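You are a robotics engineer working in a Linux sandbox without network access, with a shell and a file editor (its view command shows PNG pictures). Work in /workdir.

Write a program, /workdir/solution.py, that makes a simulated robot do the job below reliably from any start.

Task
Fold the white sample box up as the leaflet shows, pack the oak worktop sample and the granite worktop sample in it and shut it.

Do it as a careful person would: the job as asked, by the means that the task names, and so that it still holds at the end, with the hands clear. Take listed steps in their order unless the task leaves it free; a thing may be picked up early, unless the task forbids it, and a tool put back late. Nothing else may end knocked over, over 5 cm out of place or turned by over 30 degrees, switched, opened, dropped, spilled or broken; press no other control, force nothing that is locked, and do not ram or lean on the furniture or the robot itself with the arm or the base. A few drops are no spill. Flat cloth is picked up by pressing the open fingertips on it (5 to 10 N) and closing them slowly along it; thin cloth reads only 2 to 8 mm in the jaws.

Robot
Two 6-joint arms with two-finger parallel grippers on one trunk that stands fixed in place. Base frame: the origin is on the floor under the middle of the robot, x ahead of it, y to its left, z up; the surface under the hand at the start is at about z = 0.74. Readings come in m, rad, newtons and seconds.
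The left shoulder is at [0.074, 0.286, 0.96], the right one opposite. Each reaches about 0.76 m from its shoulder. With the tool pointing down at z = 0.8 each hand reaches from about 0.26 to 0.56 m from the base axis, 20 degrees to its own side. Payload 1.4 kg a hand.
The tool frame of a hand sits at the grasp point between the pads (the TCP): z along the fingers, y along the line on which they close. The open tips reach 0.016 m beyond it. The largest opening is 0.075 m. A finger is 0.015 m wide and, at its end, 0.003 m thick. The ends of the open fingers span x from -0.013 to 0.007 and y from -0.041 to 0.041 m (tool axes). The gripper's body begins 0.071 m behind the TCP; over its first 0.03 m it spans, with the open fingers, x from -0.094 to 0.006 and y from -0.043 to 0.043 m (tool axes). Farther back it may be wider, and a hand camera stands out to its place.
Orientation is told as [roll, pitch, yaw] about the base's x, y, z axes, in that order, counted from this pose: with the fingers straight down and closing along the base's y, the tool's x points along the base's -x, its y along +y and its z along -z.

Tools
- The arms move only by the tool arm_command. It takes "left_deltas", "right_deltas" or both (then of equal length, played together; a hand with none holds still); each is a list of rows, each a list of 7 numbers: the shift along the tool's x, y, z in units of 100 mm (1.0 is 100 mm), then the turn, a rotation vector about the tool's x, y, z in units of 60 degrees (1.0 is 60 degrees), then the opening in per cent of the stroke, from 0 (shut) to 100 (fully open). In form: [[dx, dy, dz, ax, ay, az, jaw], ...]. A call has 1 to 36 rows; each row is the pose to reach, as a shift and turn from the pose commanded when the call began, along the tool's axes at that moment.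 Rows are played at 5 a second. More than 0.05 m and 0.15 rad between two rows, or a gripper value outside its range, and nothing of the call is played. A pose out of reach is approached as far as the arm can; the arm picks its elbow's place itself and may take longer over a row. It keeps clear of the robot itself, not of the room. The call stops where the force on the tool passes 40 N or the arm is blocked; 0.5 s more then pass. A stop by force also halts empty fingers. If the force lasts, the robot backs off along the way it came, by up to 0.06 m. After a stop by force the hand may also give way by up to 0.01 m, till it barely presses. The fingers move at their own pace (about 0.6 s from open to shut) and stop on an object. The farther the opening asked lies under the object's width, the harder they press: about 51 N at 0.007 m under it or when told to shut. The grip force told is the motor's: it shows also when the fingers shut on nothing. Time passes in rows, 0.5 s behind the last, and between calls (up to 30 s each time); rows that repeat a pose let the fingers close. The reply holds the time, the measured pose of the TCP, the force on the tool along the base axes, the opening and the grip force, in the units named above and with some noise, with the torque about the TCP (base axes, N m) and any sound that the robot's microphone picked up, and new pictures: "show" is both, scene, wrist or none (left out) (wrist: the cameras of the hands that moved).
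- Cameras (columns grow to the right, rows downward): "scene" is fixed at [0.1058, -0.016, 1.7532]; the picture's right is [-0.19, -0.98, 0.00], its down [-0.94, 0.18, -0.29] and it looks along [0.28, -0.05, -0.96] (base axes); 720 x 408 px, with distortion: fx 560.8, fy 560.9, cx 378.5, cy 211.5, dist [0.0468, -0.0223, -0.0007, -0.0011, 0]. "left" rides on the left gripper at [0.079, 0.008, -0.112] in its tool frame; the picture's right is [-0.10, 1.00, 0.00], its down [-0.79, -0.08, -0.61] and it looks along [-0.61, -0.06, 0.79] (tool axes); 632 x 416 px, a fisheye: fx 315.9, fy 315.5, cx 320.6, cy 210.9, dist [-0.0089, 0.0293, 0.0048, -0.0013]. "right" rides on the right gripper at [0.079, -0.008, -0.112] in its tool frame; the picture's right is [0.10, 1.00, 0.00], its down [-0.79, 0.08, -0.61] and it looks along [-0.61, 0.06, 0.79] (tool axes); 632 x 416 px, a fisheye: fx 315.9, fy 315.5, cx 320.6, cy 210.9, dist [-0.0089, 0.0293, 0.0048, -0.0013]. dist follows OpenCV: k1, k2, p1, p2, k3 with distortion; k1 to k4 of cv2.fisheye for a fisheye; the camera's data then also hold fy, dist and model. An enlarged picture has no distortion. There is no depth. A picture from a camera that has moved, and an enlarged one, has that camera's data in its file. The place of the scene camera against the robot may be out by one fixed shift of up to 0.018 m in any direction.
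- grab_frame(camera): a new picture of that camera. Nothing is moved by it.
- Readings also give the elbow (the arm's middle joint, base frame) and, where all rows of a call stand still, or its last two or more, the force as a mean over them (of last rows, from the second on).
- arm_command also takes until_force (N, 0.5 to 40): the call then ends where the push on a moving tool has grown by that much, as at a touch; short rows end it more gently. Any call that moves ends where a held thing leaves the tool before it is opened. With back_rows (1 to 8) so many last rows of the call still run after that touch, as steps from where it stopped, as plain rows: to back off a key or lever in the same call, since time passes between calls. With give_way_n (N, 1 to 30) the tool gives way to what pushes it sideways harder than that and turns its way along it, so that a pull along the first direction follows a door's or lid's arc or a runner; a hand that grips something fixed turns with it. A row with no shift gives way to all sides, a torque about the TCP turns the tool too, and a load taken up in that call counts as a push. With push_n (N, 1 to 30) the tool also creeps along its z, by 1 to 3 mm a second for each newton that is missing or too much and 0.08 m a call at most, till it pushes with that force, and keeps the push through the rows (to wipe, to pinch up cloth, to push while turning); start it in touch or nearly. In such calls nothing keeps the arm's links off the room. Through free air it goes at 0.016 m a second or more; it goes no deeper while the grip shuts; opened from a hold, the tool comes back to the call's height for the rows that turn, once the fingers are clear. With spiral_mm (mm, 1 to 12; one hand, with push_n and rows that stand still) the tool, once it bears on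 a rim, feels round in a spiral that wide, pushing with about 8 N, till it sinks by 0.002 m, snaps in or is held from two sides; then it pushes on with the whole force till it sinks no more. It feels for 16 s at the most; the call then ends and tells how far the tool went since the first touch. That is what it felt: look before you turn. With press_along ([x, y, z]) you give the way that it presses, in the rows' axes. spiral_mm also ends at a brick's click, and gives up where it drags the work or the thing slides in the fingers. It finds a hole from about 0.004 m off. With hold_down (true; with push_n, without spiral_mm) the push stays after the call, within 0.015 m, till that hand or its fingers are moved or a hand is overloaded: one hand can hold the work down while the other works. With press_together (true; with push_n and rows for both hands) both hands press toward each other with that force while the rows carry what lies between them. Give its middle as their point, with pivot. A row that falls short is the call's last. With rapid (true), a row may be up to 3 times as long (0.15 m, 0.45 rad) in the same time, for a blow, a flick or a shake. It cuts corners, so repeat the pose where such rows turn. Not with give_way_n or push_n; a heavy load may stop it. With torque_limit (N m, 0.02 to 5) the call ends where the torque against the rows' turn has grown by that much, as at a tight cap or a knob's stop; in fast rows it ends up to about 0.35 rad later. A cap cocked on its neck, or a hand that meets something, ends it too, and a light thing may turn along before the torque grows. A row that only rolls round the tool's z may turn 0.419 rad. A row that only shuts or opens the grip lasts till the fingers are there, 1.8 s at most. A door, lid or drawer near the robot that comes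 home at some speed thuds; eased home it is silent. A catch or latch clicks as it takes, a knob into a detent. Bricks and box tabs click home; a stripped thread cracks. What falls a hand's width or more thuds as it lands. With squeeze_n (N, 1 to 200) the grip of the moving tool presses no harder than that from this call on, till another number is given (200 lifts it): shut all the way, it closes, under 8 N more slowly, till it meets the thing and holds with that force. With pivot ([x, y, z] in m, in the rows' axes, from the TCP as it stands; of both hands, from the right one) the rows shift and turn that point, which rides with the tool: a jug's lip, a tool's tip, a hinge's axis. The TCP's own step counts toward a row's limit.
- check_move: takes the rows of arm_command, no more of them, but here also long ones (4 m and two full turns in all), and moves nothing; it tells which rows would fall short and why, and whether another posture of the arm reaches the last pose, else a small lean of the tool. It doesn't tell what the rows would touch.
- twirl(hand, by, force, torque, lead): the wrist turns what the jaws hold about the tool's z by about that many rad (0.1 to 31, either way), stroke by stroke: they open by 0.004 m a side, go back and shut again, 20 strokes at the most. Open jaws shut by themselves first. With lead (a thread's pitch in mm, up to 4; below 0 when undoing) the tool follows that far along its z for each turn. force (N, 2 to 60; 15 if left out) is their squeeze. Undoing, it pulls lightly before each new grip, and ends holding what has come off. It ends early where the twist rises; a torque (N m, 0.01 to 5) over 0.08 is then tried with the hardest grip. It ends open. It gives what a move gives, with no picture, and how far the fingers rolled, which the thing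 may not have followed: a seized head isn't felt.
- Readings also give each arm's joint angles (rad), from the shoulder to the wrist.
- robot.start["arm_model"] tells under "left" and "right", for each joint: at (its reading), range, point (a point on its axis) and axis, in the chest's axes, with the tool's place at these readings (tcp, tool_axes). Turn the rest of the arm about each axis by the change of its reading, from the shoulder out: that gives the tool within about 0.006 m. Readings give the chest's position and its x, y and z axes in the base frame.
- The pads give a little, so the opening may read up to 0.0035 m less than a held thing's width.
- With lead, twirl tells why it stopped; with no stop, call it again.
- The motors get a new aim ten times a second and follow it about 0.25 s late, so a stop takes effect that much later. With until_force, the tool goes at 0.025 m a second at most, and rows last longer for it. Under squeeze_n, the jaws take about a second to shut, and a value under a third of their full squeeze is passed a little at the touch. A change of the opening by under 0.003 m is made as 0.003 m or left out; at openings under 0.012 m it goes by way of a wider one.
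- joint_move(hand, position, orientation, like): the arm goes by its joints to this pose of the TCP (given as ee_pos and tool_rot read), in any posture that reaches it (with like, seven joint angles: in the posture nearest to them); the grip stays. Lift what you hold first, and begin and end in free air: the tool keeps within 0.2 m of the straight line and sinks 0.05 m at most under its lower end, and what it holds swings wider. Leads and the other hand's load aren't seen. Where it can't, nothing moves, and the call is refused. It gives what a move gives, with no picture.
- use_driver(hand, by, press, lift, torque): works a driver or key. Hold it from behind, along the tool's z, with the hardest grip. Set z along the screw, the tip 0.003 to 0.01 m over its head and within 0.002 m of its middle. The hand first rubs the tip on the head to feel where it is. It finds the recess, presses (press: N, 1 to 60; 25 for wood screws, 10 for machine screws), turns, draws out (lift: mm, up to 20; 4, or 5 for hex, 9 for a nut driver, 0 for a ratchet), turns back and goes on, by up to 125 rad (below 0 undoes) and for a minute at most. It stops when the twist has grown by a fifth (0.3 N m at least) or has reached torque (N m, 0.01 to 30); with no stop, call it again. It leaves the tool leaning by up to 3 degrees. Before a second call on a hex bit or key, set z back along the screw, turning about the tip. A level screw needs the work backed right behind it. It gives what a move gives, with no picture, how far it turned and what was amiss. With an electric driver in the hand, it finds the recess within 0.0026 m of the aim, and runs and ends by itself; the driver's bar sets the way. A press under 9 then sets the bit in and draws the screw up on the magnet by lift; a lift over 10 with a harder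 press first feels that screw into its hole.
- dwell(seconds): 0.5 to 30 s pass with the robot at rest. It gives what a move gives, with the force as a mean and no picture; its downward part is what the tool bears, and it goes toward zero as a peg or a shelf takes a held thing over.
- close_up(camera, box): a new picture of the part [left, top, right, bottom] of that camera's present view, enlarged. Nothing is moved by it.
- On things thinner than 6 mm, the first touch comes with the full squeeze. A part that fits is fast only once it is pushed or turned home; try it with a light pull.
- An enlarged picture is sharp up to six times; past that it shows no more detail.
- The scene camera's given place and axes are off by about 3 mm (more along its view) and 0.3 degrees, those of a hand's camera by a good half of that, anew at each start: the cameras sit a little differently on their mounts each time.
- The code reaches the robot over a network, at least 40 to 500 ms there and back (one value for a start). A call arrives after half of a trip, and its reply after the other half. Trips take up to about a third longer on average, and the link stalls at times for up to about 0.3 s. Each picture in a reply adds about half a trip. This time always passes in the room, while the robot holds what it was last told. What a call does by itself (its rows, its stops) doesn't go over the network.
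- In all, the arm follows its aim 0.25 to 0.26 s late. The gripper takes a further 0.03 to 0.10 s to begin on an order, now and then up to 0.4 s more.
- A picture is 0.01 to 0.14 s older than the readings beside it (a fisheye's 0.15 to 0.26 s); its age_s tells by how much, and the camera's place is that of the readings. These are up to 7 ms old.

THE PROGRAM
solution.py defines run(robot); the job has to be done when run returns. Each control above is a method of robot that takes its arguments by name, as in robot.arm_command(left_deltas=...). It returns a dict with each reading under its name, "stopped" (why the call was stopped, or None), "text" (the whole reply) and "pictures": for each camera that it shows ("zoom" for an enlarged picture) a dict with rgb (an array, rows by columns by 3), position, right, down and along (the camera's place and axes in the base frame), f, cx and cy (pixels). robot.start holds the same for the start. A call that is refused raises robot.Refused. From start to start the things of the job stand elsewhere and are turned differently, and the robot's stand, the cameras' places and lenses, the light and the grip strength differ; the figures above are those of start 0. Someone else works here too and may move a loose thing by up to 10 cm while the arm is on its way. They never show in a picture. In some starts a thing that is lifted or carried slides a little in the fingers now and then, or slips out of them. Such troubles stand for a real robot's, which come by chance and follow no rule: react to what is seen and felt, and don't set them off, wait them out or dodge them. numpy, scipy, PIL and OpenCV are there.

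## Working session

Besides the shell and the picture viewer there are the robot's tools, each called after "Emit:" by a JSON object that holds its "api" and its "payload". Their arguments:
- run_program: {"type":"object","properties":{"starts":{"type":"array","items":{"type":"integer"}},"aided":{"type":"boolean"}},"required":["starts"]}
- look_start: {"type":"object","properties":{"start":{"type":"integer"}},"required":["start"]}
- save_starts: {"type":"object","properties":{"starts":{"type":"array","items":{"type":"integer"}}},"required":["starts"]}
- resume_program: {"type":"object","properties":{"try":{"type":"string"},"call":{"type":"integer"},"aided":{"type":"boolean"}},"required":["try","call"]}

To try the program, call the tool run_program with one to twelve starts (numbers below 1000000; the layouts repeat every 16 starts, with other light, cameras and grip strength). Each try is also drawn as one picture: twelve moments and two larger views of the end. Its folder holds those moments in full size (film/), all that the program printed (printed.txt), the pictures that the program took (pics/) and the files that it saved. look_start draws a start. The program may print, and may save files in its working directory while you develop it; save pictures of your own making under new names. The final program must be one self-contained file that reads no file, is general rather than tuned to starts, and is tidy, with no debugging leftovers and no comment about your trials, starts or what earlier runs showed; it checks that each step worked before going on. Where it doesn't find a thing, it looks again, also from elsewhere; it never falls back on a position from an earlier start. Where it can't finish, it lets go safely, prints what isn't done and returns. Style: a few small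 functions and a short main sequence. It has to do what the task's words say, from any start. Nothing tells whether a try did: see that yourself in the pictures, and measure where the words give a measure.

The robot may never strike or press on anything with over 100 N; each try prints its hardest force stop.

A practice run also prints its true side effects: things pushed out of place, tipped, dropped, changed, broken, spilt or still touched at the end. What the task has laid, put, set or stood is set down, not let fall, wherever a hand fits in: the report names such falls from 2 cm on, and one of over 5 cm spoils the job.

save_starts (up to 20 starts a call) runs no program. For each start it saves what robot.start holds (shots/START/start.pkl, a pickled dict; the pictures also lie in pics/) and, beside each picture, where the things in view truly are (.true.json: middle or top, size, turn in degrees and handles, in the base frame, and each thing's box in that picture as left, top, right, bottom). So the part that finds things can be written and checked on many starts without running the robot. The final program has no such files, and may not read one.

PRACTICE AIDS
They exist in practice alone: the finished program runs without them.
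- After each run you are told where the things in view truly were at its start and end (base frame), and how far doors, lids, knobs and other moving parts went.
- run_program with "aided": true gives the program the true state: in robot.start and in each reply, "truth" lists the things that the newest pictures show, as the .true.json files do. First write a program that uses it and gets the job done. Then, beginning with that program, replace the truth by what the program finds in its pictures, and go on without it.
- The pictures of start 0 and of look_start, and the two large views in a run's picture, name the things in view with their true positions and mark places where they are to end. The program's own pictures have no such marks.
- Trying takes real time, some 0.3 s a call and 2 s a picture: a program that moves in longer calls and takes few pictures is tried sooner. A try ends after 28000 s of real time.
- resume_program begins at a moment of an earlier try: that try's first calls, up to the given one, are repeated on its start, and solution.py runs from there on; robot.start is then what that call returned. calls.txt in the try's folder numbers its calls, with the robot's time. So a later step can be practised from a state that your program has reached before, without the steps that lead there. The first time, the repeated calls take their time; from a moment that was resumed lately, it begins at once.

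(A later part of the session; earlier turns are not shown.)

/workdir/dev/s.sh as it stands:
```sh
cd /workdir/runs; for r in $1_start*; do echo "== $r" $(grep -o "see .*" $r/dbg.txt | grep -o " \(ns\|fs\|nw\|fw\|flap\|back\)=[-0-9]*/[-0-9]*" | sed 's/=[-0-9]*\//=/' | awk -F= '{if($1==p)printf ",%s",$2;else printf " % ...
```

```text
truly, at the start (base frame, m): white sample box middle [0.323, -0.006, 0.741], turned 24.0 degrees; oak worktop sample middle [0.346, 0.401, 0.75], turned -22.0 degrees; white sample box inside top [0.323, -0.004, 0.743], turned 24.0 degrees; granite worktop sample middle [0.312, -0.41, 0.75], turned 91.0 degrees; short pine block middle [0.45, 0.78, 0.91], turned -5.0 degrees; white sample box lid flap middle [0.205, 0.257, 0.741], turned to 0.0 degrees (shut 90.0, open 0.0); white sample box right lid wing middle [0.333, 0.218, 0.741], turned to 0.0 degrees (shut 90.0, open 0.0); white sample box lid middle [0.242, 0.174, 0.741], turned to -0.0 degrees (shut 90.0, open 0.0); white sample box inner wall middle [0.388, -0.149, 0.741], turned to -0.0 degrees (shut 90.0, open 0.0); white sample box left front ear middle [0.264, -0.145, 0.741], turned to -0.0 degrees (shut 90.0, open 0.0); white sample box right back ear middle [0.383, 0.132, 0.741], turned to 0.0 degrees (shut 90.0, open 0.0); caliper slider middle [0.422, 0.944, 0.888], slid to 0.06 (shut 0.0, open 0.105); white sample box wall top middle [0.376, -0.124, 0.741], turned to -0.0 degrees (shut 90.0, open 0.0)
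truly, at the end (base frame, m): white sample box inside top [0.369, -0.03, 0.743], turned 7.0 degrees; white sample box wall top middle [0.378, -0.105, 0.791], turned to 89.9 degrees (shut 90.0, open 0.0); white sample box front wall middle [0.378, -0.108, 0.766], turned to 89.4 degrees (shut 90.0, open 0.0); white sample box inner wall middle [0.378, -0.101, 0.766], turned to 89.3 degrees (shut 90.0, open 0.0); white sample box left side middle [0.284, -0.042, 0.766], turned to 89.7 degrees (shut 90.0, open 0.0); white sample box left lid wing middle [0.287, -0.036, 0.768], turned to 89.0 degrees (shut 90.0, open 0.0); white sample box back wall middle [0.361, 0.046, 0.766], turned to 87.6 degrees (shut 90.0, open 0.0); white sample box lid middle [0.369, -0.025, 0.787], turned to 95.1 degrees (shut 90.0, open 0.0); white sample box right side middle [0.456, -0.021, 0.766], turned to 89.7 degrees (shut 90.0, open 0.0)
truly, parts that move: white sample box lid flap turns from 90 (shut) to 0 (open) degrees: 0 at the start, 0 to 128.9 on the way, 84.6 at the end; white sample box right lid wing turns from 90 (shut) to 0 (open) degrees: 0 at the start, 0 to 90.5 on the way, 88.5 at the end; white sample box lid turns from 90 (shut) to 0 (open) degrees: -0 at the start, -0.7 to 95.1 on the way, 95.1 at the end; white sample box inner wall turns from 90 (shut) to 0 (open) degrees: -0 at the start, -0 to 108.2 on the way, 89.3 at the end; white sample box left front ear turns from 90 (shut) to 0 (open) degrees: -0 at the start, -17.4 to 160.4 on the way, 89.6 at the end; white sample box right back ear turns from 90 (shut) to 0 (open) degrees: 0 at the start, -12.4 to 154.5 on the way, 89.5 at the end; caliper slider slides from 0 (shut) to 105 (open) mm: 60 at the start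, 60 to 60 on the way, 60 at the end; white sample box wall top turns from 90 (shut) to 0 (open) degrees: -0 at the start, -0 to 98.2 on the way, 89.9 at the end
[533] done

start 6: the program ran to its end; ended at 1825 s after 518 calls; force stops 0; side effects: none; picture: runs/142_start6/film.png
truly, at the start (base frame, m): white sample box middle [0.435, -0.169, 0.741], turned -9.0 degrees; oak worktop sample middle [0.495, 0.31, 0.75], turned -86.0 degrees; white sample box inside top [0.435, -0.167, 0.743], turned -9.0 degrees; granite worktop sample middle [0.557, -0.493, 0.75], turned 20.0 degrees; short pine block middle [0.55, 0.68, 0.91], turned -5.0 degrees; white sample box inner wall middle [0.409, -0.323, 0.741], turned to 0.0 degrees (shut 90.0, open 0.0); white sample box left front ear middle [0.309, -0.252, 0.741], turned to -0.0 degrees (shut 90.0, open 0.0); white sample box wall top middle [0.414, -0.296, 0.741], turned to -0.0 degrees (shut 90.0, open 0.0); white sample box front wall middle [0.418, -0.269, 0.741], turned to -0.0 degrees (shut 90.0, open 0.0); white sample box lid flap middle [0.481, 0.116, 0.741], turned to 0.0 degrees (shut 90.0, open 0.0); white sample box left lid wing middle [0.367, 0.045, 0.741], turned to 0.0 degrees (shut 90.0, open 0.0)
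truly, at the end (base frame, m): white sample box inside top [0.402, -0.039, 0.743], turned 4.0 degrees; white sample box wall top middle [0.408, -0.114, 0.79], turned to 90.7 degrees (shut 90.0, open 0.0); white sample box front wall middle [0.408, -0.117, 0.766], turned to 89.4 degrees (shut 90.0, open 0.0); white sample box inner wall middle [0.407, -0.11, 0.766], turned to 88.5 degrees (shut 90.0, open 0.0); white sample box left side middle [0.316, -0.047, 0.766], turned to 89.7 degrees (shut 90.0, open 0.0); white sample box left lid wing middle [0.32, -0.042, 0.768], turned to 89.9 degrees (shut 90.0, open 0.0); white sample box lid middle [0.402, -0.033, 0.787], turned to 95.1 degrees (shut 90.0, open 0.0); white sample box back wall middle [0.396, 0.037, 0.766], turned to 87.6 degrees (shut 90.0, open 0.0); short pine block middle [0.55, 0.68, 0.91], turned -5.0 degrees; white sample box right side middle [0.488, -0.034, 0.766], turned to 89.7 degrees (shut 90.0, open 0.0)
truly, parts that move: white sample box inner wall turns from 90 (shut) to 0 (open) degrees: 0 at the start, 0 to 109.9 on the way, 88.5 at the end; white sample box left front ear turns from 90 (shut) to 0 (open) degrees: -0 at the start, -22 to 160.6 on the way, 89.6 at the end; white sample box wall top turns from 90 (shut) to 0 (open) degrees: -0 at the start, -0 to 98.2 on the way, 90.7 at the end; white sample box front wall turns from 90 (shut) to 0 (open) degrees: -0 at the start, -0 to 90.6 on the way, 89.4 at the end; white sample box lid flap turns from 90 (shut) to 0 (open) degrees: 0 at the start, 0 to 124.8 on the way, 84.6 at the end; white sample box left lid wing turns from 90 (shut) to 0 (open) degrees: 0 at the start, 0 to 92.1 on the way, 89.9 at the end; white sample box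 left side turns from 90 (shut) to 0 (open) degrees: 0 at the start, 0 to 142.6 on the way, 89.7 at the end; white sample box right front ear turns from 90 (shut) to 0 (open) degrees: -0 at the start, -12.4 to 159.2 on the way, 89.6 at the end
[517] done

start 9: the program ran to its end; ended at 2106 s after 561 calls; force stops 1, the hardest at 40 N; side effects: none; picture: runs/142_start9/film.png
truly, at the start (base frame, m): white sample box middle [0.452, -0.148, 0.741], turned -2.0 degrees; oak worktop sample middle [0.483, 0.27, 0.75], turned 48.0 degrees; white sample box inside top [0.452, -0.147, 0.743], turned -2.0 degrees; granite worktop sample middle [0.45, -0.548, 0.75], turned -160.0 degrees; white sample box left front ear middle [0.338, -0.248, 0.741], turned to -0.0 degrees (shut 90.0, open 0.0); white sample box left side middle [0.341, -0.145, 0.741], turned to 0.0 degrees (shut 90.0, open 0.0); white sample box wall top middle [0.448, -0.277, 0.741], turned to -0.0 degrees (shut 90.0, open 0.0); white sample box front wall middle [0.449, -0.25, 0.741], turned to -0.0 degrees (shut 90.0, open 0.0); white sample box inner wall middle [0.448, -0.305, 0.741], turned to 0.0 degrees (shut 90.0, open 0.0); white sample box left back ear middle [0.344, -0.045, 0.741], turned to 0.0 degrees (shut 90.0, open 0.0); white sample box right front ear middle [0.56, -0.254, 0.741], turned to -0.0 degrees (shut 90.0, open 0.0); white sample box back wall middle [0.455, -0.047, 0.741], turned to -0.0 degrees (shut 90.0, open 0.0); white sample box right side middle [0.563, -0.151, 0.741], turned to 0.0 degrees (shut 90.0, open 0.0); white sample box lid flap middle [0.46, 0.14, 0.741], turned to 0.0 degrees (shut 90.0, open 0.0); white sample box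 left lid wing middle [0.357, 0.055, 0.741], turned to 0.0 degrees (shut 90.0, open 0.0); short pine block middle [0.6, 0.68, 0.91], turned -5.0 degrees
truly, at the end (base frame, m): white sample box inside top [0.395, -0.033, 0.743], turned 7.0 degrees; white sample box wall top middle [0.404, -0.107, 0.79], turned to 93.5 degrees (shut 90.0, open 0.0); white sample box front wall middle [0.405, -0.111, 0.766], turned to 89.4 degrees (shut 90.0, open 0.0); white sample box inner wall middle [0.404, -0.103, 0.766], turned to 85.6 degrees (shut 90.0, open 0.0); white sample box lid flap middle [0.403, -0.099, 0.764], turned to 84.6 degrees (shut 90.0, open 0.0); white sample box left side middle [0.309, -0.045, 0.766], turned to 89.7 degrees (shut 90.0, open 0.0); white sample box left lid wing middle [0.313, -0.04, 0.768], turned to 87.9 degrees (shut 90.0, open 0.0); white sample box back wall middle [0.386, 0.043, 0.766], turned to 87.6 degrees (shut 90.0, open 0.0); white sample box lid middle [0.394, -0.027, 0.787], turned to 95.1 degrees (shut 90.0, open 0.0); white sample box right side middle [0.481, -0.024, 0.766], turned to 89.7 degrees (shut 90.0, open 0.0)
truly, parts that move: white sample box left front ear turns from 90 (shut) to 0 (open) degrees: -0 at the start, -23.9 to 160.5 on the way, 89.6 at the end; white sample box left side turns from 90 (shut) to 0 (open) degrees: 0 at the start, 0 to 142.9 on the way, 89.7 at the end; white sample box wall top turns from 90 (shut) to 0 (open) degrees: -0 at the start, -0 to 98 on the way, 93.5 at the end; white sample box front wall turns from 90 (shut) to 0 (open) degrees: -0 at the start, -0.1 to 90.6 on the way, 89.4 at the end; white sample box inner wall turns from 90 (shut) to 0 (open) degrees: 0 at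 the start, -0.1 to 106.5 on the way, 85.6 at the end; white sample box left back ear turns from 90 (shut) to 0 (open) degrees: 0 at the start, -24.1 to 160.7 on the way, 89.4 at the end; white sample box right front ear turns from 90 (shut) to 0 (open) degrees: -0 at the start, -16.5 to 157.6 on the way, 89.6 at the end; white sample box back wall turns from 90 (shut) to 0 (open) degrees: -0 at the start, -0.9 to 90.5 on the way, 87.6 at the end
[560] done

start 11: the program ran to its end; ended at 1724 s after 507 calls; force stops 1, the hardest at 40 N; side effects: none; picture: runs/142_start11/film.png
truly, at the start (base frame, m): white sample box middle [0.485, -0.135, 0.741], turned -10.0 degrees; oak worktop sample middle [0.39, 0.338, 0.75], turned 11.0 degrees; white sample box inside top [0.485, -0.133, 0.743], turned -10.0 degrees; granite worktop sample middle [0.592, -0.363, 0.75], turned -169.0 degrees; short pine block middle [0.6, 0.73, 0.91], turned -5.0 degrees; white sample box left front ear middle [0.358, -0.217, 0.741], turned to -0.0 degrees (shut 90.0, open 0.0); white sample box inner wall middle [0.458, -0.289, 0.741], turned to 0.0 degrees (shut 90.0, open 0.0); white sample box wall top middle [0.462, -0.262, 0.741], turned to -0.0 degrees (shut 90.0, open 0.0); white sample box lid flap middle [0.534, 0.15, 0.741], turned to 0.0 degrees (shut 90.0, open 0.0); white sample box front wall middle [0.467, -0.234, 0.741], turned to -0.0 degrees (shut 90.0, open 0.0); white sample box left lid wing middle [0.42, 0.08, 0.741], turned to 0.0 degrees (shut 90.0, open 0.0)
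truly, at the end (base frame, m): white sample box wall top middle [0.402, -0.115, 0.79], turned to 93.6 degrees (shut 90.0, open 0.0); white sample box front wall middle [0.403, -0.118, 0.766], turned to 89.4 degrees (shut 90.0, open 0.0); white sample box inner wall middle [0.402, -0.111, 0.766], turned to 85.5 degrees (shut 90.0, open 0.0); white sample box left side middle [0.312, -0.046, 0.766], turned to 89.7 degrees (shut 90.0, open 0.0); white sample box lid middle [0.398, -0.034, 0.787], turned to 95.1 degrees (shut 90.0, open 0.0); white sample box back wall middle [0.394, 0.036, 0.766], turned to 87.6 degrees (shut 90.0, open 0.0); white sample box right side middle [0.485, -0.037, 0.766], turned to 89.7 degrees (shut 90.0, open 0.0)
truly, parts that move: white sample box left front ear turns from 90 (shut) to 0 (open) degrees: -0 at the start, -24.8 to 160.7 on the way, 89.6 at the end; white sample box inner wall turns from 90 (shut) to 0 (open) degrees: 0 at the start, 0 to 110.1 on the way, 85.5 at the end; white sample box wall top turns from 90 (shut) to 0 (open) degrees: -0 at the start, -0.2 to 98.2 on the way, 93.6 at the end; white sample box lid flap turns from 90 (shut) to 0 (open) degrees: 0 at the start, 0 to 128.1 on the way, 84.6 at the end; white sample box front wall turns from 90 (shut) to 0 (open) degrees: -0 at the start, -0 to 90.6 on the way, 89.4 at the end; white sample box left lid wing turns from 90 (shut) to 0 (open) degrees: 0 at the start, 0 to 91.4 on the way, 88.7 at the end; white sample box left side turns from 90 (shut) to 0 (open) degrees: 0 at the start, 0 to 143.3 on the way, 89.7 at the end; white sample box right front ear turns from 90 (shut) to 0 (open) degrees: -0 at the start, -16.8 to 160 on the way, 89.6 at the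 end
[506] done

start 13: the program ran to its end; ended at 1538 s after 472 calls; force stops 0; side effects: none; picture: runs/142_start13/film.png
truly, at the start (base frame, m): white sample box middle [0.334, -0.074, 0.741], turned 2.0 degrees; oak worktop sample middle [0.442, 0.379, 0.75], turned 140.0 degrees; white sample box inside top [0.334, -0.072, 0.743], turned 2.0 degrees; granite worktop sample middle [0.476, -0.39, 0.75], turned 40.0 degrees; white sample box lid middle [0.326, 0.123, 0.741], turned to 0.0 degrees (shut 90.0, open 0.0); white sample box left lid wing middle [0.225, 0.122, 0.741], turned to 0.0 degrees (shut 90.0, open 0.0); white sample box back wall middle [0.33, 0.027, 0.741], turned to -0.0 degrees (shut 90.0, open 0.0); white sample box lid flap middle [0.322, 0.215, 0.741], turned to 0.0 degrees (shut 90.0, open 0.0); white sample box right lid wing middle [0.426, 0.131, 0.741], turned to 0.0 degrees (shut 90.0, open 0.0); white sample box left back ear middle [0.219, 0.022, 0.741], turned to 0.0 degrees (shut 90.0, open 0.0); white sample box right back ear middle [0.441, 0.031, 0.741], turned to 0.0 degrees (shut 90.0, open 0.0); white sample box left side middle [0.223, -0.078, 0.741], turned to 0.0 degrees (shut 90.0, open 0.0); white sample box right side middle [0.445, -0.069, 0.741], turned to 0.0 degrees (shut 90.0, open 0.0); white sample box inner wall middle [0.34, -0.23, 0.741], turned to 0.0 degrees (shut 90.0, open 0.0); white sample box front wall middle [0.338, -0.175, 0.741], turned to -0.0 degrees (shut 90.0, open 0.0); white sample box left front ear middle [0.227, -0.181, 0.741], turned to -0.0 degrees (shut 90.0, open 0.0)
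truly, at the end (base frame, m): white sample box inside top [0.347, -0.038, 0.743], turned 4.0 degrees; white sample box wall top middle [0.353, -0.113, 0.791], turned to 89.1 degrees (shut 90.0, open 0.0); white sample box front wall middle [0.353, -0.117, 0.766], turned to 89.4 degrees (shut 90.0, open 0.0); white sample box inner wall middle [0.352, -0.109, 0.766], turned to 90.1 degrees (shut 90.0, open 0.0); white sample box left side middle [0.261, -0.046, 0.766], turned to 89.7 degrees (shut 90.0, open 0.0); white sample box left lid wing middle [0.265, -0.041, 0.768], turned to 88.2 degrees (shut 90.0, open 0.0); white sample box lid middle [0.347, -0.033, 0.787], turned to 95.1 degrees (shut 90.0, open 0.0); white sample box back wall middle [0.342, 0.038, 0.766], turned to 87.6 degrees (shut 90.0, open 0.0); white sample box right side middle [0.434, -0.034, 0.766], turned to 89.7 degrees (shut 90.0, open 0.0); short pine block middle [0.45, 0.73, 0.91], turned -5.0 degrees
truly, parts that move: white sample box lid turns from 90 (shut) to 0 (open) degrees: 0 at the start, -0.8 to 95.1 on the way, 95.1 at the end; white sample box left lid wing turns from 90 (shut) to 0 (open) degrees: 0 at the start, 0 to 92.2 on the way, 88.2 at the end; white sample box back wall turns from 90 (shut) to 0 (open) degrees: -0 at the start, -1.9 to 90.5 on the way, 87.6 at the end; white sample box lid flap turns from 90 (shut) to 0 (open) degrees: 0 at the start, 0 to 122 on the way, 84.6 at the end; white sample box right lid wing turns from 90 (shut) to 0 (open) degrees: 0 at the start, 0 to 89.3 on the way, 88.7 at the end; white sample box left back ear turns from 90 (shut) to 0 (open) degrees: 0 at the start, -17.3 to 160.5 on the way, 89.5 at the end; white sample box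 right back ear turns from 90 (shut) to 0 (open) degrees: 0 at the start, -16.5 to 158.2 on the way, 89.5 at the end; white sample box left side turns from 90 (shut) to 0 (open) degrees: 0 at the start, 0 to 141.1 on the way, 89.7 at the end
[471] done

start 15: the program ran to its end; ended at 1679 s after 485 calls; force stops 0; side effects: none; picture: runs/142_start15/film.png
truly, at the start (base frame, m): white sample box middle [0.437, -0.079, 0.741], turned 35.0 degrees; oak worktop sample middle [0.639, 0.2, 0.75], turned 90.0 degrees; white sample box inside top [0.436, -0.077, 0.743], turned 35.0 degrees; granite worktop sample middle [0.379, -0.385, 0.75], turned -175.0 degrees; white sample box left side middle [0.346, -0.142, 0.741], turned to 0.0 degrees (shut 90.0, open 0.0); short pine block middle [0.55, 0.68, 0.91], turned -5.0 degrees; white sample box left back ear middle [0.289, -0.059, 0.741], turned to 0.0 degrees (shut 90.0, open 0.0); white sample box left front ear middle [0.405, -0.226, 0.741], turned to -0.0 degrees (shut 90.0, open 0.0); white sample box back wall middle [0.379, 0.004, 0.741], turned to -0.0 degrees (shut 90.0, open 0.0); white sample box front wall middle [0.495, -0.162, 0.741], turned to -0.0 degrees (shut 90.0, open 0.0); white sample box left lid wing middle [0.24, 0.028, 0.741], turned to 0.0 degrees (shut 90.0, open 0.0); white sample box wall top middle [0.511, -0.185, 0.741], turned to -0.0 degrees (shut 90.0, open 0.0); white sample box inner wall middle [0.527, -0.207, 0.741], turned to -0.0 degrees (shut 90.0, open 0.0); white sample box lid middle [0.325, 0.083, 0.741], turned to -0.0 degrees (shut 90.0, open 0.0); white sample box lid flap middle [0.272, 0.158, 0.741], turned to 0.0 degrees (shut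 90.0, open 0.0); white sample box right lid wing middle [0.405, 0.143, 0.741], turned to 0.0 degrees (shut 90.0, open 0.0)
truly, at the end (base frame, m): white sample box inside top [0.403, -0.033, 0.743], turned 4.0 degrees; white sample box wall top middle [0.408, -0.108, 0.791], turned to 89.8 degrees (shut 90.0, open 0.0); white sample box front wall middle [0.408, -0.111, 0.766], turned to 89.4 degrees (shut 90.0, open 0.0); white sample box inner wall middle [0.408, -0.104, 0.766], turned to 89.4 degrees (shut 90.0, open 0.0); white sample box left side middle [0.317, -0.04, 0.766], turned to 89.7 degrees (shut 90.0, open 0.0); white sample box left lid wing middle [0.321, -0.035, 0.769], turned to 89.4 degrees (shut 90.0, open 0.0); white sample box lid middle [0.403, -0.027, 0.787], turned to 94.9 degrees (shut 90.0, open 0.0); white sample box back wall middle [0.399, 0.043, 0.766], turned to 87.6 degrees (shut 90.0, open 0.0); short pine block middle [0.55, 0.68, 0.91], turned -5.0 degrees; white sample box right side middle [0.49, -0.029, 0.766], turned to 89.7 degrees (shut 90.0, open 0.0)
truly, parts that move: white sample box left side turns from 90 (shut) to 0 (open) degrees: 0 at the start, 0 to 142.1 on the way, 89.7 at the end; white sample box left back ear turns from 90 (shut) to 0 (open) degrees: 0 at the start, -18.2 to 160.4 on the way, 89.4 at the end; white sample box left front ear turns from 90 (shut) to 0 (open) degrees: -0 at the start, -18 to 160.6 on the way, 89.6 at the end; white sample box back wall turns from 90 (shut) to 0 (open) degrees: -0 at the start, -1 to 90.5 on the way, 87.6 at the end; white sample box front wall turns from 90 (shut) to 0 (open) degrees: -0 at the start, -0 to 90.6 on the way, 89.4 at the end; white sample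 box left lid wing turns from 90 (shut) to 0 (open) degrees: 0 at the start, 0 to 92.1 on the way, 89.4 at the end; white sample box wall top turns from 90 (shut) to 0 (open) degrees: -0 at the start, -0 to 98.3 on the way, 89.8 at the end; white sample box inner wall turns from 90 (shut) to 0 (open) degrees: -0 at the start, -0 to 110 on the way, 89.4 at the end
[484] done

start 21: the program ran to its end; ended at 1729 s after 472 calls; force stops 0; side effects: none; picture: runs/142_start21/film.png
truly, at the start (base frame, m): white sample box middle [0.37, -0.143, 0.741], turned -14.0 degrees; oak worktop sample middle [0.457, 0.229, 0.75], turned -11.0 degrees; white sample box inside top [0.371, -0.142, 0.743], turned -14.0 degrees; granite worktop sample middle [0.442, -0.452, 0.75], turned 22.0 degrees; white sample box front wall middle [0.345, -0.241, 0.741], turned to -0.0 degrees (shut 90.0, open 0.0); white sample box wall top middle [0.338, -0.268, 0.741], turned to -0.0 degrees (shut 90.0, open 0.0); white sample box inner wall middle [0.331, -0.295, 0.741], turned to 0.0 degrees (shut 90.0, open 0.0); white sample box left front ear middle [0.237, -0.215, 0.741], turned to -0.0 degrees (shut 90.0, open 0.0); white sample box left side middle [0.263, -0.116, 0.741], turned to 0.0 degrees (shut 90.0, open 0.0); white sample box right front ear middle [0.452, -0.27, 0.741], turned to -0.0 degrees (shut 90.0, open 0.0); short pine block middle [0.5, 0.63, 0.91], turned -5.0 degrees; white sample box right side middle [0.478, -0.171, 0.741], turned to 0.0 degrees (shut 90.0, open 0.0); white sample box back wall middle [0.395, -0.045, 0.741], turned to -0.0 degrees (shut 90.0, open 0.0); white sample box left back ear middle [0.288, -0.018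, 0.741], turned to 0.0 degrees (shut 90.0, open 0.0); white sample box lid flap middle [0.442, 0.137, 0.741], turned to 0.0 degrees (shut 90.0, open 0.0); white sample box right back ear middle [0.503, -0.073, 0.741], turned to 0.0 degrees (shut 90.0, open 0.0)
truly, at the end (base frame, m): white sample box inside top [0.386, -0.031, 0.743], turned 4.0 degrees; white sample box wall top middle [0.391, -0.106, 0.791], turned to 89.4 degrees (shut 90.0, open 0.0); white sample box front wall middle [0.392, -0.109, 0.766], turned to 89.4 degrees (shut 90.0, open 0.0); white sample box inner wall middle [0.391, -0.102, 0.766], turned to 89.8 degrees (shut 90.0, open 0.0); white sample box lid flap middle [0.391, -0.097, 0.764], turned to 84.6 degrees (shut 90.0, open 0.0); short pine block middle [0.5, 0.63, 0.91], turned -5.0 degrees; white sample box left side middle [0.3, -0.039, 0.766], turned to 89.7 degrees (shut 90.0, open 0.0); white sample box left lid wing middle [0.304, -0.034, 0.768], turned to 89.3 degrees (shut 90.0, open 0.0); white sample box back wall middle [0.38, 0.045, 0.766], turned to 87.6 degrees (shut 90.0, open 0.0); white sample box lid middle [0.385, -0.025, 0.787], turned to 95.0 degrees (shut 90.0, open 0.0); white sample box right side middle [0.472, -0.026, 0.766], turned to 89.7 degrees (shut 90.0, open 0.0)
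truly, parts that move: white sample box front wall turns from 90 (shut) to 0 (open) degrees: -0 at the start, -0 to 90.6 on the way, 89.4 at the end; white sample box wall top turns from 90 (shut) to 0 (open) degrees: -0 at the start, -0 to 98.3 on the way, 89.4 at the end; white sample box inner wall turns from 90 (shut) to 0 (open) degrees: 0 at the start, 0 to 109 on the way, 89.8 at the end; white sample box left front ear turns from 90 (shut) to 0 (open) degrees: -0 at the start, -20.6 to 160.5 on the way, 89.6 at the end; white sample box left side turns from 90 (shut) to 0 (open) degrees: 0 at the start, 0 to 141.9 on the way, 89.7 at the end; white sample box right front ear turns from 90 (shut) to 0 (open) degrees: -0 at the start, -16 to 160 on the way, 89.6 at the end; white sample box right side turns from 90 (shut) to 0 (open) degrees: 0 at the start, 0 to 141.5 on the way, 89.7 at the end; white sample box back wall turns from 90 (shut) to 0 (open) degrees: -0 at the start, -1.3 to 90.5 on the way, 87.6 at the end
[471] done

start 23: the program ran to its end; ended at 1743 s after 425 calls; force stops 0; side effects: none; picture: runs/142_start23/film.png
truly, at the start (base frame, m): white sample box middle [0.421, -0.129, 0.741], turned 17.0 degrees; oak worktop sample middle [0.48, 0.339, 0.75], turned 66.0 degrees; white sample box inside top [0.42, -0.128, 0.743], turned 17.0 degrees; granite worktop sample middle [0.406, -0.371, 0.75], turned 137.0 degrees; white sample box left front ear middle [0.345, -0.26, 0.741], turned to -0.0 degrees (shut 90.0, open 0.0); white sample box lid flap middle [0.336, 0.147, 0.741], turned to 0.0 degrees (shut 90.0, open 0.0); white sample box inner wall middle [0.467, -0.279, 0.741], turned to 0.0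 degrees (shut 90.0, open 0.0); white sample box wall top middle [0.459, -0.253, 0.741], turned to -0.0 degrees (shut 90.0, open 0.0); short pine block middle [0.55, 0.73, 0.91], turned -5.0 degrees; white sample box front wall middle [0.45, -0.226, 0.741], turned to -0.0 degrees (shut 90.0, open 0.0); white sample box left side middle [0.314, -0.162, 0.741], turned to 0.0 degrees (shut 90.0, open 0.0); white sample box lid middle [0.363, 0.059, 0.741], turned to 0.0 degrees (shut 90.0, open 0.0); white sample box right lid wing middle [0.458, 0.092, 0.741], turned to 0.0 degrees (shut 90.0, open 0.0)
truly, at the end (base frame, m): white sample box middle [0.41, -0.038, 0.742], turned 3.0 degrees; oak worktop sample middle [0.428, 0.385, 0.75], turned 90.0 degrees; white sample box inside top [0.41, -0.036, 0.743], turned 3.0 degrees; granite worktop sample middle [0.515, -0.432, 0.75], turned 90.0 degrees; white sample box left back ear middle [0.347, 0.034, 0.766], turned to 86.9 degrees (shut 90.0, open 0.0); white sample box left lid wing middle [0.304, 0.158, 0.752], turned to 35.0 degrees (shut 90.0, open 0.0); white sample box left side middle [0.323, -0.042, 0.766], turned to 89.7 degrees (shut 90.0, open 0.0); white sample box back wall middle [0.405, 0.063, 0.742], turned to -0.2 degrees (shut 90.0, open 0.0); white sample box lid middle [0.401, 0.159, 0.741], turned to 0.1 degrees (shut 90.0, open 0.0); white sample box right back ear middle [0.466, 0.039, 0.766], turned to 87.4 degrees (shut 90.0, open 0.0); white sample box lid flap middle [0.397, 0.251, 0.742], turned to 0.3 degrees (shut 90.0, open 0.0); white sample box wall top middle [0.413, -0.111, 0.791], turned to 90.2 degrees (shut 90.0, open 0.0); white sample box inner wall middle [0.413, -0.107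, 0.766], turned to 88.9 degrees (shut 90.0, open 0.0); white sample box right lid wing middle [0.502, 0.167, 0.742], turned to 0.2 degrees (shut 90.0, open 0.0); white sample box right side middle [0.497, -0.034, 0.766], turned to 89.2 degrees (shut 90.0, open 0.0); white sample box front wall middle [0.413, -0.115, 0.766], turned to 89.4 degrees (shut 90.0, open 0.0)
truly, parts that move: white sample box left front ear turns from 90 (shut) to 0 (open) degrees: -0 at the start, -26 to 160.6 on the way, 89.6 at the end; white sample box lid flap turns from 90 (shut) to 0 (open) degrees: 0 at the start, 0 to 0.3 on the way, 0.3 at the end; white sample box inner wall turns from 90 (shut) to 0 (open) degrees: 0 at the start, 0 to 110.7 on the way, 88.9 at the end; white sample box wall top turns from 90 (shut) to 0 (open) degrees: -0 at the start, -0 to 98.1 on the way, 90.2 at the end; white sample box front wall turns from 90 (shut) to 0 (open) degrees: -0 at the start, -0 to 90.6 on the way, 89.4 at the end; white sample box left side turns from 90 (shut) to 0 (open) degrees: 0 at the start, 0 to 143.4 on the way, 89.7 at the end; white sample box lid turns from 90 (shut) to 0 (open) degrees: 0 at the start, -0.2 to 0.7 on the way, 0.1 at the end; white sample box right lid wing turns from 90 (shut) to 0 (open) degrees: 0 at the start, 0 to 0.2 on the way, 0.2 at the end
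[425] END could not fold the near wing up

start 28: the program ran to its end; ended at 1731 s after 530 calls; force stops 6, the hardest at 40 N; side effects: none; picture: runs/142_start28/film.png
truly, at the start (base frame, m): white sample box middle [0.372, -0.007, 0.741], turned 157.0 degrees; oak worktop sample middle [0.372, 0.215, 0.75], turned -11.0 degrees; white sample box inside top [0.371, -0.009, 0.743], turned 157.0 degrees; granite worktop sample middle [0.293, -0.443, 0.75], turned 84.0 degrees; white sample box right side middle [0.269, 0.035, 0.741], turned to 0.0 degrees (shut 90.0, open 0.0); white sample box right front ear middle [0.309, 0.13, 0.741], turned to -0.0 degrees (shut 90.0, open 0.0); white sample box right back ear middle [0.231, -0.058, 0.741], turned to 0.0 degrees (shut 90.0, open 0.0); white sample box front wall middle [0.411, 0.086, 0.741], turned to -0.0 degrees (shut 90.0, open 0.0); white sample box wall top middle [0.422, 0.112, 0.741], turned to -0.0 degrees (shut 90.0, open 0.0); white sample box lid middle [0.296, -0.19, 0.741], turned to 0.0 degrees (shut 90.0, open 0.0); white sample box back wall middle [0.333, -0.101, 0.741], turned to -0.0 degrees (shut 90.0, open 0.0); white sample box inner wall middle [0.432, 0.137, 0.741], turned to 0.0 degrees (shut 90.0, open 0.0); white sample box right lid wing middle [0.202, -0.154, 0.741], turned to 0.0 degrees (shut 90.0, open 0.0); white sample box lid flap middle [0.261, -0.274, 0.741], turned to 0.0 degrees (shut 90.0, open 0.0); white sample box left lid wing middle [0.388, -0.231, 0.741], turned to 0.0 degrees (shut 90.0, open 0.0); white sample box left back ear middle [0.436, -0.143, 0.741], turned to 0.0 degrees (shut 90.0, open 0.0)
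truly, at the end (base frame, m): white sample box middle [0.38, 0.04, 0.741], turned 174.0 degrees; oak worktop sample middle [0.363, 0.483, 0.75], turned 44.0 degrees; granite worktop sample middle [0.293, -0.443, 0.75], turned 84.0 degrees; white sample box lid flap middle [0.355, -0.193, 0.872], turned to 53.1 degrees (shut 90.0, open 0.0); short pine block middle [0.5, 0.68, 0.91], turned -5.0 degrees; white sample box right lid wing middle [0.281, -0.117, 0.828], turned to 89.9 degrees (shut 90.0, open 0.0); white sample box lid middle [0.361, -0.134, 0.811], turned to 0.1 degrees (shut 90.0, open 0.0); caliper slider middle [0.472, 0.844, 0.888], slid to 0.06 (shut 0.0, open 0.105); white sample box back wall middle [0.37, -0.056, 0.756], turned to 35.1 degrees (shut 90.0, open 0.0); white sample box right back ear middle [0.313, -0.028, 0.766], turned to 87.3 degrees (shut 90.0, open 0.0); digital caliper middle [0.475, 0.85, 0.887], turned -90.0 degrees; leaflet middle [0.647, -0.157, 0.873], turned -95.0 degrees
truly, parts that move: white sample box right side turns from 90 (shut) to 0 (open) degrees: 0 at the start, 0 to 142 on the way, 89.6 at the end; white sample box right front ear turns from 90 (shut) to 0 (open) degrees: -0 at the start, -19.1 to 160.5 on the way, 89.6 at the end; white sample box right back ear turns from 90 (shut) to 0 (open) degrees: 0 at the start, -19.3 to 159.6 on the way, 87.3 at the end; white sample box front wall turns from 90 (shut) to 0 (open) degrees: -0 at the start, -0 to 90.6 on the way, 89.4 at the end; white sample box wall top turns from 90 (shut) to 0 (open) degrees: -0 at the start, -0.1 to 98.1 on the way, 89.8 at the end; white sample box lid turns from 90 (shut) to 0 (open) degrees: 0 at the start, -0.7 to 10.5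 on the way, 0.1 at the end; white sample box back wall turns from 90 (shut) to 0 (open) degrees: -0 at the start, -1.7 to 90.5 on the way, 35.1 at the end; white sample box inner wall turns from 90 (shut) to 0 (open) degrees: 0 at the start, -0.1 to 111.5 on the way, 89.4 at the end
[530] END could not pack the oak sample
```

```bash
cd /workdir; sh dev/s.sh 142 7
```

```text
== 142_start0 fs=5,18,30,50,82,87 ns=0,7,22,29,40,56,83,83,88 nw=0,21,31,57,86,91 fw=11,33,62,88 flap=22,42,54 back=19,36,46 flap=78
[526] !! shut the lid: the lid did not come down
[576] !! move the granite sample aside: the hand could not be brought over the sample
[668] !! END could not move the granite sample aside
[668] real 1970
== 142_start11 ns=0,18,29,34,48,84,90 fs=0,1,5,16,30,45,60,83,88 nw=20,30,40,75,87,91 fw=12,32,60,91 flap=23,43,56 back=19,36,88 flap=85
[57] !! fold the near side up: row 3 (right hand):  40 N 
[140] !! fold the far side up: row 28 (right hand): the arm was blocked 
[506] !! done
[507] real 1670
== 142_start13 fs=11,28,43,60,83,88 ns=19,30,45,59,84,88 nw=24,38,59,86,92 fw=10,32,58,89 flap=23,45,56 back=18,49,34,88 flap=85
[471] !! done
[472] real 1523
== 142_start15 ns=18,33,51,84,88 fs=2,5,12,21,35,53,83,88 nw=0,10,28,50,86,92 fw=11,32,58,88 flap=24,44,49,49,56 back=18,36,88 flap=85
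[123] !! fold the far side up: row 28 (right hand): the arm was blocked 
[484] !! done
[485] real 1715
== 142_start2 ns=17,27,37,52,85,90 fs=2,4,6,10,26,40,53,83,88 nw=20,32,52,80,88,91 fw=5,16,34,61,91 flap=20,38,50 back=16,35,88 flap=85
[142] !! fold the far side up: row 28 (right hand): the arm was blocked 
[161] !! fold the far side up: row 6 (right hand):  40 N 
[171] !! fold the far side up: row 12 (right hand):  40 N 
[521] !! done
[522] real 1701
== 142_start21 fs=0,1,11,25,39,56,84,88 ns=14,26,36,53,84,89 nw=12,28,52,88,93 fw=10,30,55,87 flap=13,33,55 back=19,36,88 flap=85
[471] !! done
[472] real 1635
== 142_start23 fs=10,25,42,60,84,88 ns=15,25,35,49,84,88,91 nw=0,0,0,0,1,0,0,0,0,0,0,0,23,35
[425] !! END could not fold the near wing up
[425] real 1618
== 142_start28 fs=9,23,36,52,83,88 ns=18,28,36,51,84 fs=87 ns=89 nw=20,35,58,86,92 fw=5,17,38,62,90 flap=20,34,53 back=17,35
[459] !! pack the oak sample: row 8 (left hand):  40 N 
[471] !! pack the oak sample: row 7 (left hand):  40 N 
[483] !! pack the oak sample: row 8 (left hand):  40 N 
[509] !! pack the oak sample: row 7 (left hand):  40 N 
[530] !! END could not pack the oak sample
[530] real 1698
== 142_start3 ns=17,30,43,60,84,89 fs=4,6,24,34,52,83,87 nw=14,30,56,85,90 fw=13,32,57,89 flap=25,45,51,56 back=18,36,88 flap=85
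[132] !! fold the far side up: row 28 (right hand): the arm was blocked 
[468] !! done
[469] real 1609
== 142_start4 fs=13,26,42,58,59,81,86 ns=18,30,42,58,84,88,81 nw=21,33,58,84,90,93 fw=11,34,60,90 flap=24,43,54 back=18,35,88 flap=85
[49] !! fold the far side up: row 7 (left hand):  40 N 
[237] !! raise the front wall: row 9 (right hand):  40 N 
[254] !! raise the front wall: row 10 (right hand):  40 N 
[533] !! done
[534] real 1675
== 142_start6 fs=2,6,16,28,41,52,81,86 ns=18,27,38,56,84,89 nw=0,0,0,3,23,38,60,87,92 fw=5,16,35,60,89 flap=21,34,50 back=18,35 flap=50,50 back=88 flap=85
[517] !! done
[518] real 1756
== 142_start9 ns=0,0,0,0,0,0,17,24,31,38,54,84,90 fs=2,5,11,28,43,60,83,88 nw=8,26,44,80,90 fw=1,20,33,58,87 flap=27,52 back=17,35,88 flap=85 back=88 flap=85
[194] !! fold the far side up: row 28 (right hand): the arm was blocked 
[428] !! fold the far wing up: row 5 (left hand):  40 N 
[554] !! shut the lid: the box is not as it was
[560] !! done
[561] real 1931
```

```bash
cd /workdir; cat src/k_samples.py
```

```text
# --------------------------------------------------------------- the samples

SAMPLE_LOOKOUTS = ((0.45, 0.36), (0.45, 0.5), (0.45, 0.16), (0.58, 0.3), (0.33, 0.3))
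GRIP_HEIGHT = 0.019
WEIGHTS = {'oak': 0.7, 'granite': 2.7}
# A place for a sample: x, y and yaw, the height of what it lies on there, and its drawback.
Spot = namedtuple('Spot', 'place height cost')


def sight_samples(rig, view, names):
    """Note the named samples that a picture shows, and the bare table; returns the names found."""
    table, (foot, right, left) = ground(view), rig.leaflet
    rig.bare |= table.seen & (table.paler < 0.13) & (table.brighter > -0.6)
    x, y = np.moveaxis(PLAN, -1, 0)
    allowed = (x > rig.table_edge) & (abs(y) < 0.65) & ~((x > foot) & (y > right) & (y < left))
    found = []
    for name in names:
        score, place = spot_sample(name, view, allowed, rig.box)
        if score > 0.55:
            rig.samples[name] = place
            found.append(name)
    return found


def find_samples(rig, names):
    """Look for the samples, first where they last were, then all over the table."""
    missing = list(names)
    spots = [rig.samples.pop(name)[:2] for name in names if name in rig.samples]
    for x, y in spots + [(x, y * side) for x, y in SAMPLE_LOOKOUTS for side in (1, -1)]:
        arm = rig.arms[int(y < 0)]
        park(arm.other)
        with contextlib.suppress(Setback):
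            view = face(arm, np.array([x, y, TABLE]), 0.38, (-60, -90, -30, 0))
            missing = [name for name in missing if name not in sight_samples(rig, view, [name])]
        if not missing:
            return
    raise Unfinished(f'the {missing[0]} sample was not found')


def footprint(place):
    points = np.array(list(itertools.product(np.linspace(-0.5, 0.5, 5), (-0.5, 0, 0.5), [0]))) * SAMPLE
    return points @ about(UP, place[2]).T + [*place[:2], TABLE]


def on_box(box, place):
    """A sample's outline in the box's own millimetres."""
    return (footprint(place) - box.centre) @ box.axes / MM


def packed(rig, name):
    return (abs(on_box(rig.box, rig.samples[name])[:, :2]) < (92, 82)).all()


def work_place(rig):
    """The box at the place where both hands can best work on it."""
    edge, foot, side = rig.table_edge, rig.leaflet[0], rig.box.lid_side
    room = 0.182 if rig.box.angles['near side'] > 70 else 0.15
    x = min(np.interp(edge, (0.3, 0.32, 0.36), (0.395, 0.41, 0.425)), foot - room)
    if rig.near_wing_due:
        x = max(0.395, edge + 0.11)
    return Box(np.clip(x + rig.nudge, edge + 0.055, foot - 0.14), -0.035 * side, 90 - 87 * side, rig.box.angles)


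def in_the_way(rig, place, margin=0):
    """Whether a sample here would be met by the hands at their work, or by the box on its way there."""
    goal = work_place(rig)
    x, y, _ = on_box(goal, place).T
    if ((abs(x) < np.where(y > -230, 165, 100) + margin) & (y > -340 - margin) & (y < 345 + margin)).any():
        return True
    way = [rig.box.shifted((goal.place - rig.box.place) * share).surface()[:, :2] for share in np.linspace(0, 1, 5)]
    return np.linalg.norm(np.vstack(way)[:, None] - footprint(place)[:, :2], axis=2).min() < (22 + margin) * MM


def side_spots(rig, name):
    """Places on the bare table, out of the way, the nearest first."""
    table = cv2.erode(cv2.morphologyEx(np.uint8(rig.bare), cv2.MORPH_CLOSE, np.ones((21, 21))), np.ones((35, 35)))
    here, others = rig.samples[name], [place for other, place in rig.samples.items() if other != name]
    spots = []
    for x, y in itertools.product(np.arange(0.34, 0.51, 0.04), np.sign(here[1]) * np.arange(0.38, 0.53, 0.02)):
        cell = np.int32(np.round(([x, y] - PLAN[0, 0]) / CELL))
        if table[tuple(cell)] and all(np.hypot(*(place[:2] - (x, y))) > 0.14 for place in others):
            spots += [Spot(np.array([x, y, yaw]), 0, np.hypot(*(here[:2] - (x, y))) + abs(x - 0.42) + abs(yaw - 90) / 900)
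                       for yaw in (90, 45, 135, 0) if not in_the_way(rig, (x, y, yaw), 15)]
    return sorted(spots, key=lambda spot: spot.cost)[:6]


def box_spots(rig, name):
    """The free half of the box."""
    box = rig.box
    taken = [on_box(box, place)[:, 0].mean() for other, place in rig.samples.items() if other != name and packed(rig, other)]
    far = taken[0] < 0 if taken else (rig.samples[name][1] - box.place[1]) * box.lid_side < 0
    return [Spot(np.r_[box.at(36 if far else -36, 4, 0)[:2], box.place[2] + 90], CARD * MM, 0)]


def sample_goal(place, height, turn, lean):
    R = about(UP, place[2] + turn) @ about([0, 1, 0], lean) @ DOWN
    return Goal(np.array([*place[:2], TABLE + height + GRIP_HEIGHT]), R, tip=TCP)


def carry_path(start, end, points):
    """Goals from one place to another, as low as the things between allow."""
    turn = rotation_vector(end.R @ start.R.T)
    shares = np.linspace(0, 1, int(np.linalg.norm(end.point - start.point) / 0.04) + 2)
    line = start.point + shares[:, None] * (end.point - start.point)
    near = np.linalg.norm(line[:, None, :2] - points[:, :2], axis=2) < 0.1
    heights = np.maximum(np.where(near, points[:, 2], 0).max(1, initial=0) + 0.018, TABLE + 0.016) + GRIP_HEIGHT
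    return [Goal(np.r_[point[:2], height], rotation(turn * share) @ start.R, tip=TCP)
            for point, height, share in zip(line, heights, shares)]


def plan_carry(rig, name, spots):
    """Choose the arm, the spot and the grip, in which the jaws may square the sample up by a twist."""
    here = rig.samples[name]
    points = obstacles(rig, without=name)

    def options():
        for spot, lean, twist, turn, end_turn in itertools.product(
                spots, (0, -15, 15, -30, 30, -45, 45), (0, -12, 12, -24, 24), (0, 180), (0, 180)):
            start, end = sample_goal(here, 0, turn + twist, lean), sample_goal(spot.place, spot.height, end_turn, lean)
            turning = np.linalg.norm(rotation_vector(end.R @ start.R.T))
            goals = start.back(0.05).up(0.02), start, end, end.up(0.08), *carry_path(start, end, points)
            stations = [(goal, points) for goal in goals]
            for arm in rig.arms:
                yield Option(arm, (spot, turn + twist, end_turn, lean),
                             spot.cost + abs(lean) / 60 + abs(twist) / 30 + turning / 10, stations)

    return choose(options())


def drag_sample(rig, name):
    """Press on a sample that cannot be gripped where it lies, and drag it towards the middle of its hand's reach."""
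    here, points = np.r_[rig.samples[name][:2], TABLE + SAMPLE[2]], obstacles(rig, without=name)
    arm = rig.arms[int(here[1] < 0)]
    way, outward = (unit(span * [1, 1, 0]) for span in ([0.42, 0.42 * arm.side, 0] - here, here - shoulder(arm.side)))

    def options():
        for lean, spin in itertools.product((0, 20, 35, 50), (0, 90, 180, 270)):
            R = frame(outward * sin(lean) - UP * cos(lean), outward) @ about(UP, spin)
            start = Goal(here, R, 0, tip=leading(R, -UP))
            path = start.up(0.05), start, start.moved(0.07 * way), start.moved(0.07 * way).up(0.05)
            yield Option(arm, path, lean / 100, [(goal, points) for goal in path])

    above, start, end, clear = choose(options()).choice
    park(arm.other)
    travel(arm, above)
    arm.move(*touch_down(start, 6), end.but(push=-6 * UP + 2 * way, rows=10), Goal(rows=2), clear)


def hover_over(rig, name, spots):
    """Bring the open hand over a sample, and follow it if it has been moved meanwhile."""
    for _ in range(6):
        planned = rig.samples[name]
        try:
            option = plan_carry(rig, name, spots(rig, name))
        except NoWay:
            drag_sample(rig, name)
            find_samples(rig, [name])
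            continue
        above = option.stations[0][0].but(jaw=OPEN)
        park(option.arm.other)
        travel(option.arm, above)
        seen = sight_samples(rig, option.arm.look(), [name])
        if not seen:
            find_samples(rig, [name])
        change = rig.samples[name] - planned
        if np.linalg.norm(change[:2]) < 0.02 and abs(sin(change[2])) < 0.14:
            rig.samples[name][2] -= 180 * round(change[2] / 180)
            if not seen:
                park(option.arm.other)
                travel(option.arm, above)
            return option
    raise Setback('the hand could not be brought over the sample')


def carry_sample(rig, name, spots):
    """Pick a sample up, carry it low to one of the spots and set it down."""
    option = hover_over(rig, name, spots)
    arm, (spot, turn, end_turn, lean) = option.arm, option.choice
    start, end = sample_goal(rig.samples[name], 0, turn, lean), sample_goal(spot.place, spot.height, end_turn, lean)
    weight, points = UP * WEIGHTS[name], obstacles(rig, without=name)
    arm.move(start.back(0.02).up(0.01), start.but(rows=3), Goal(), Goal(jaw=0), Goal(rows=3))
    for _ in range(5):
        if not 44 < arm.opening() < 56:
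            break
        with contextlib.suppress(Setback):
            path = [goal.but(push=weight) for goal in carry_path(Goal(*arm.pose()), end, points)]
            arm.move(*path, Goal(push=weight, rows=2), end.up(0.01).but(push=weight, rows=3),
                     end.up(-3 * MM).but(push=-UP, rows=3), Goal(push=-UP), carrying=True)
            break
    rig.samples[name] = np.r_[arm.pose()[0][:2], spot.place[2]]
    if not 44 < arm.opening() < 56:
        raise Setback('the sample is not in the fingers')
    arm.move(Goal(jaw=63), Goal(rows=2), Goal(*arm.pose()).up(0.1))
```

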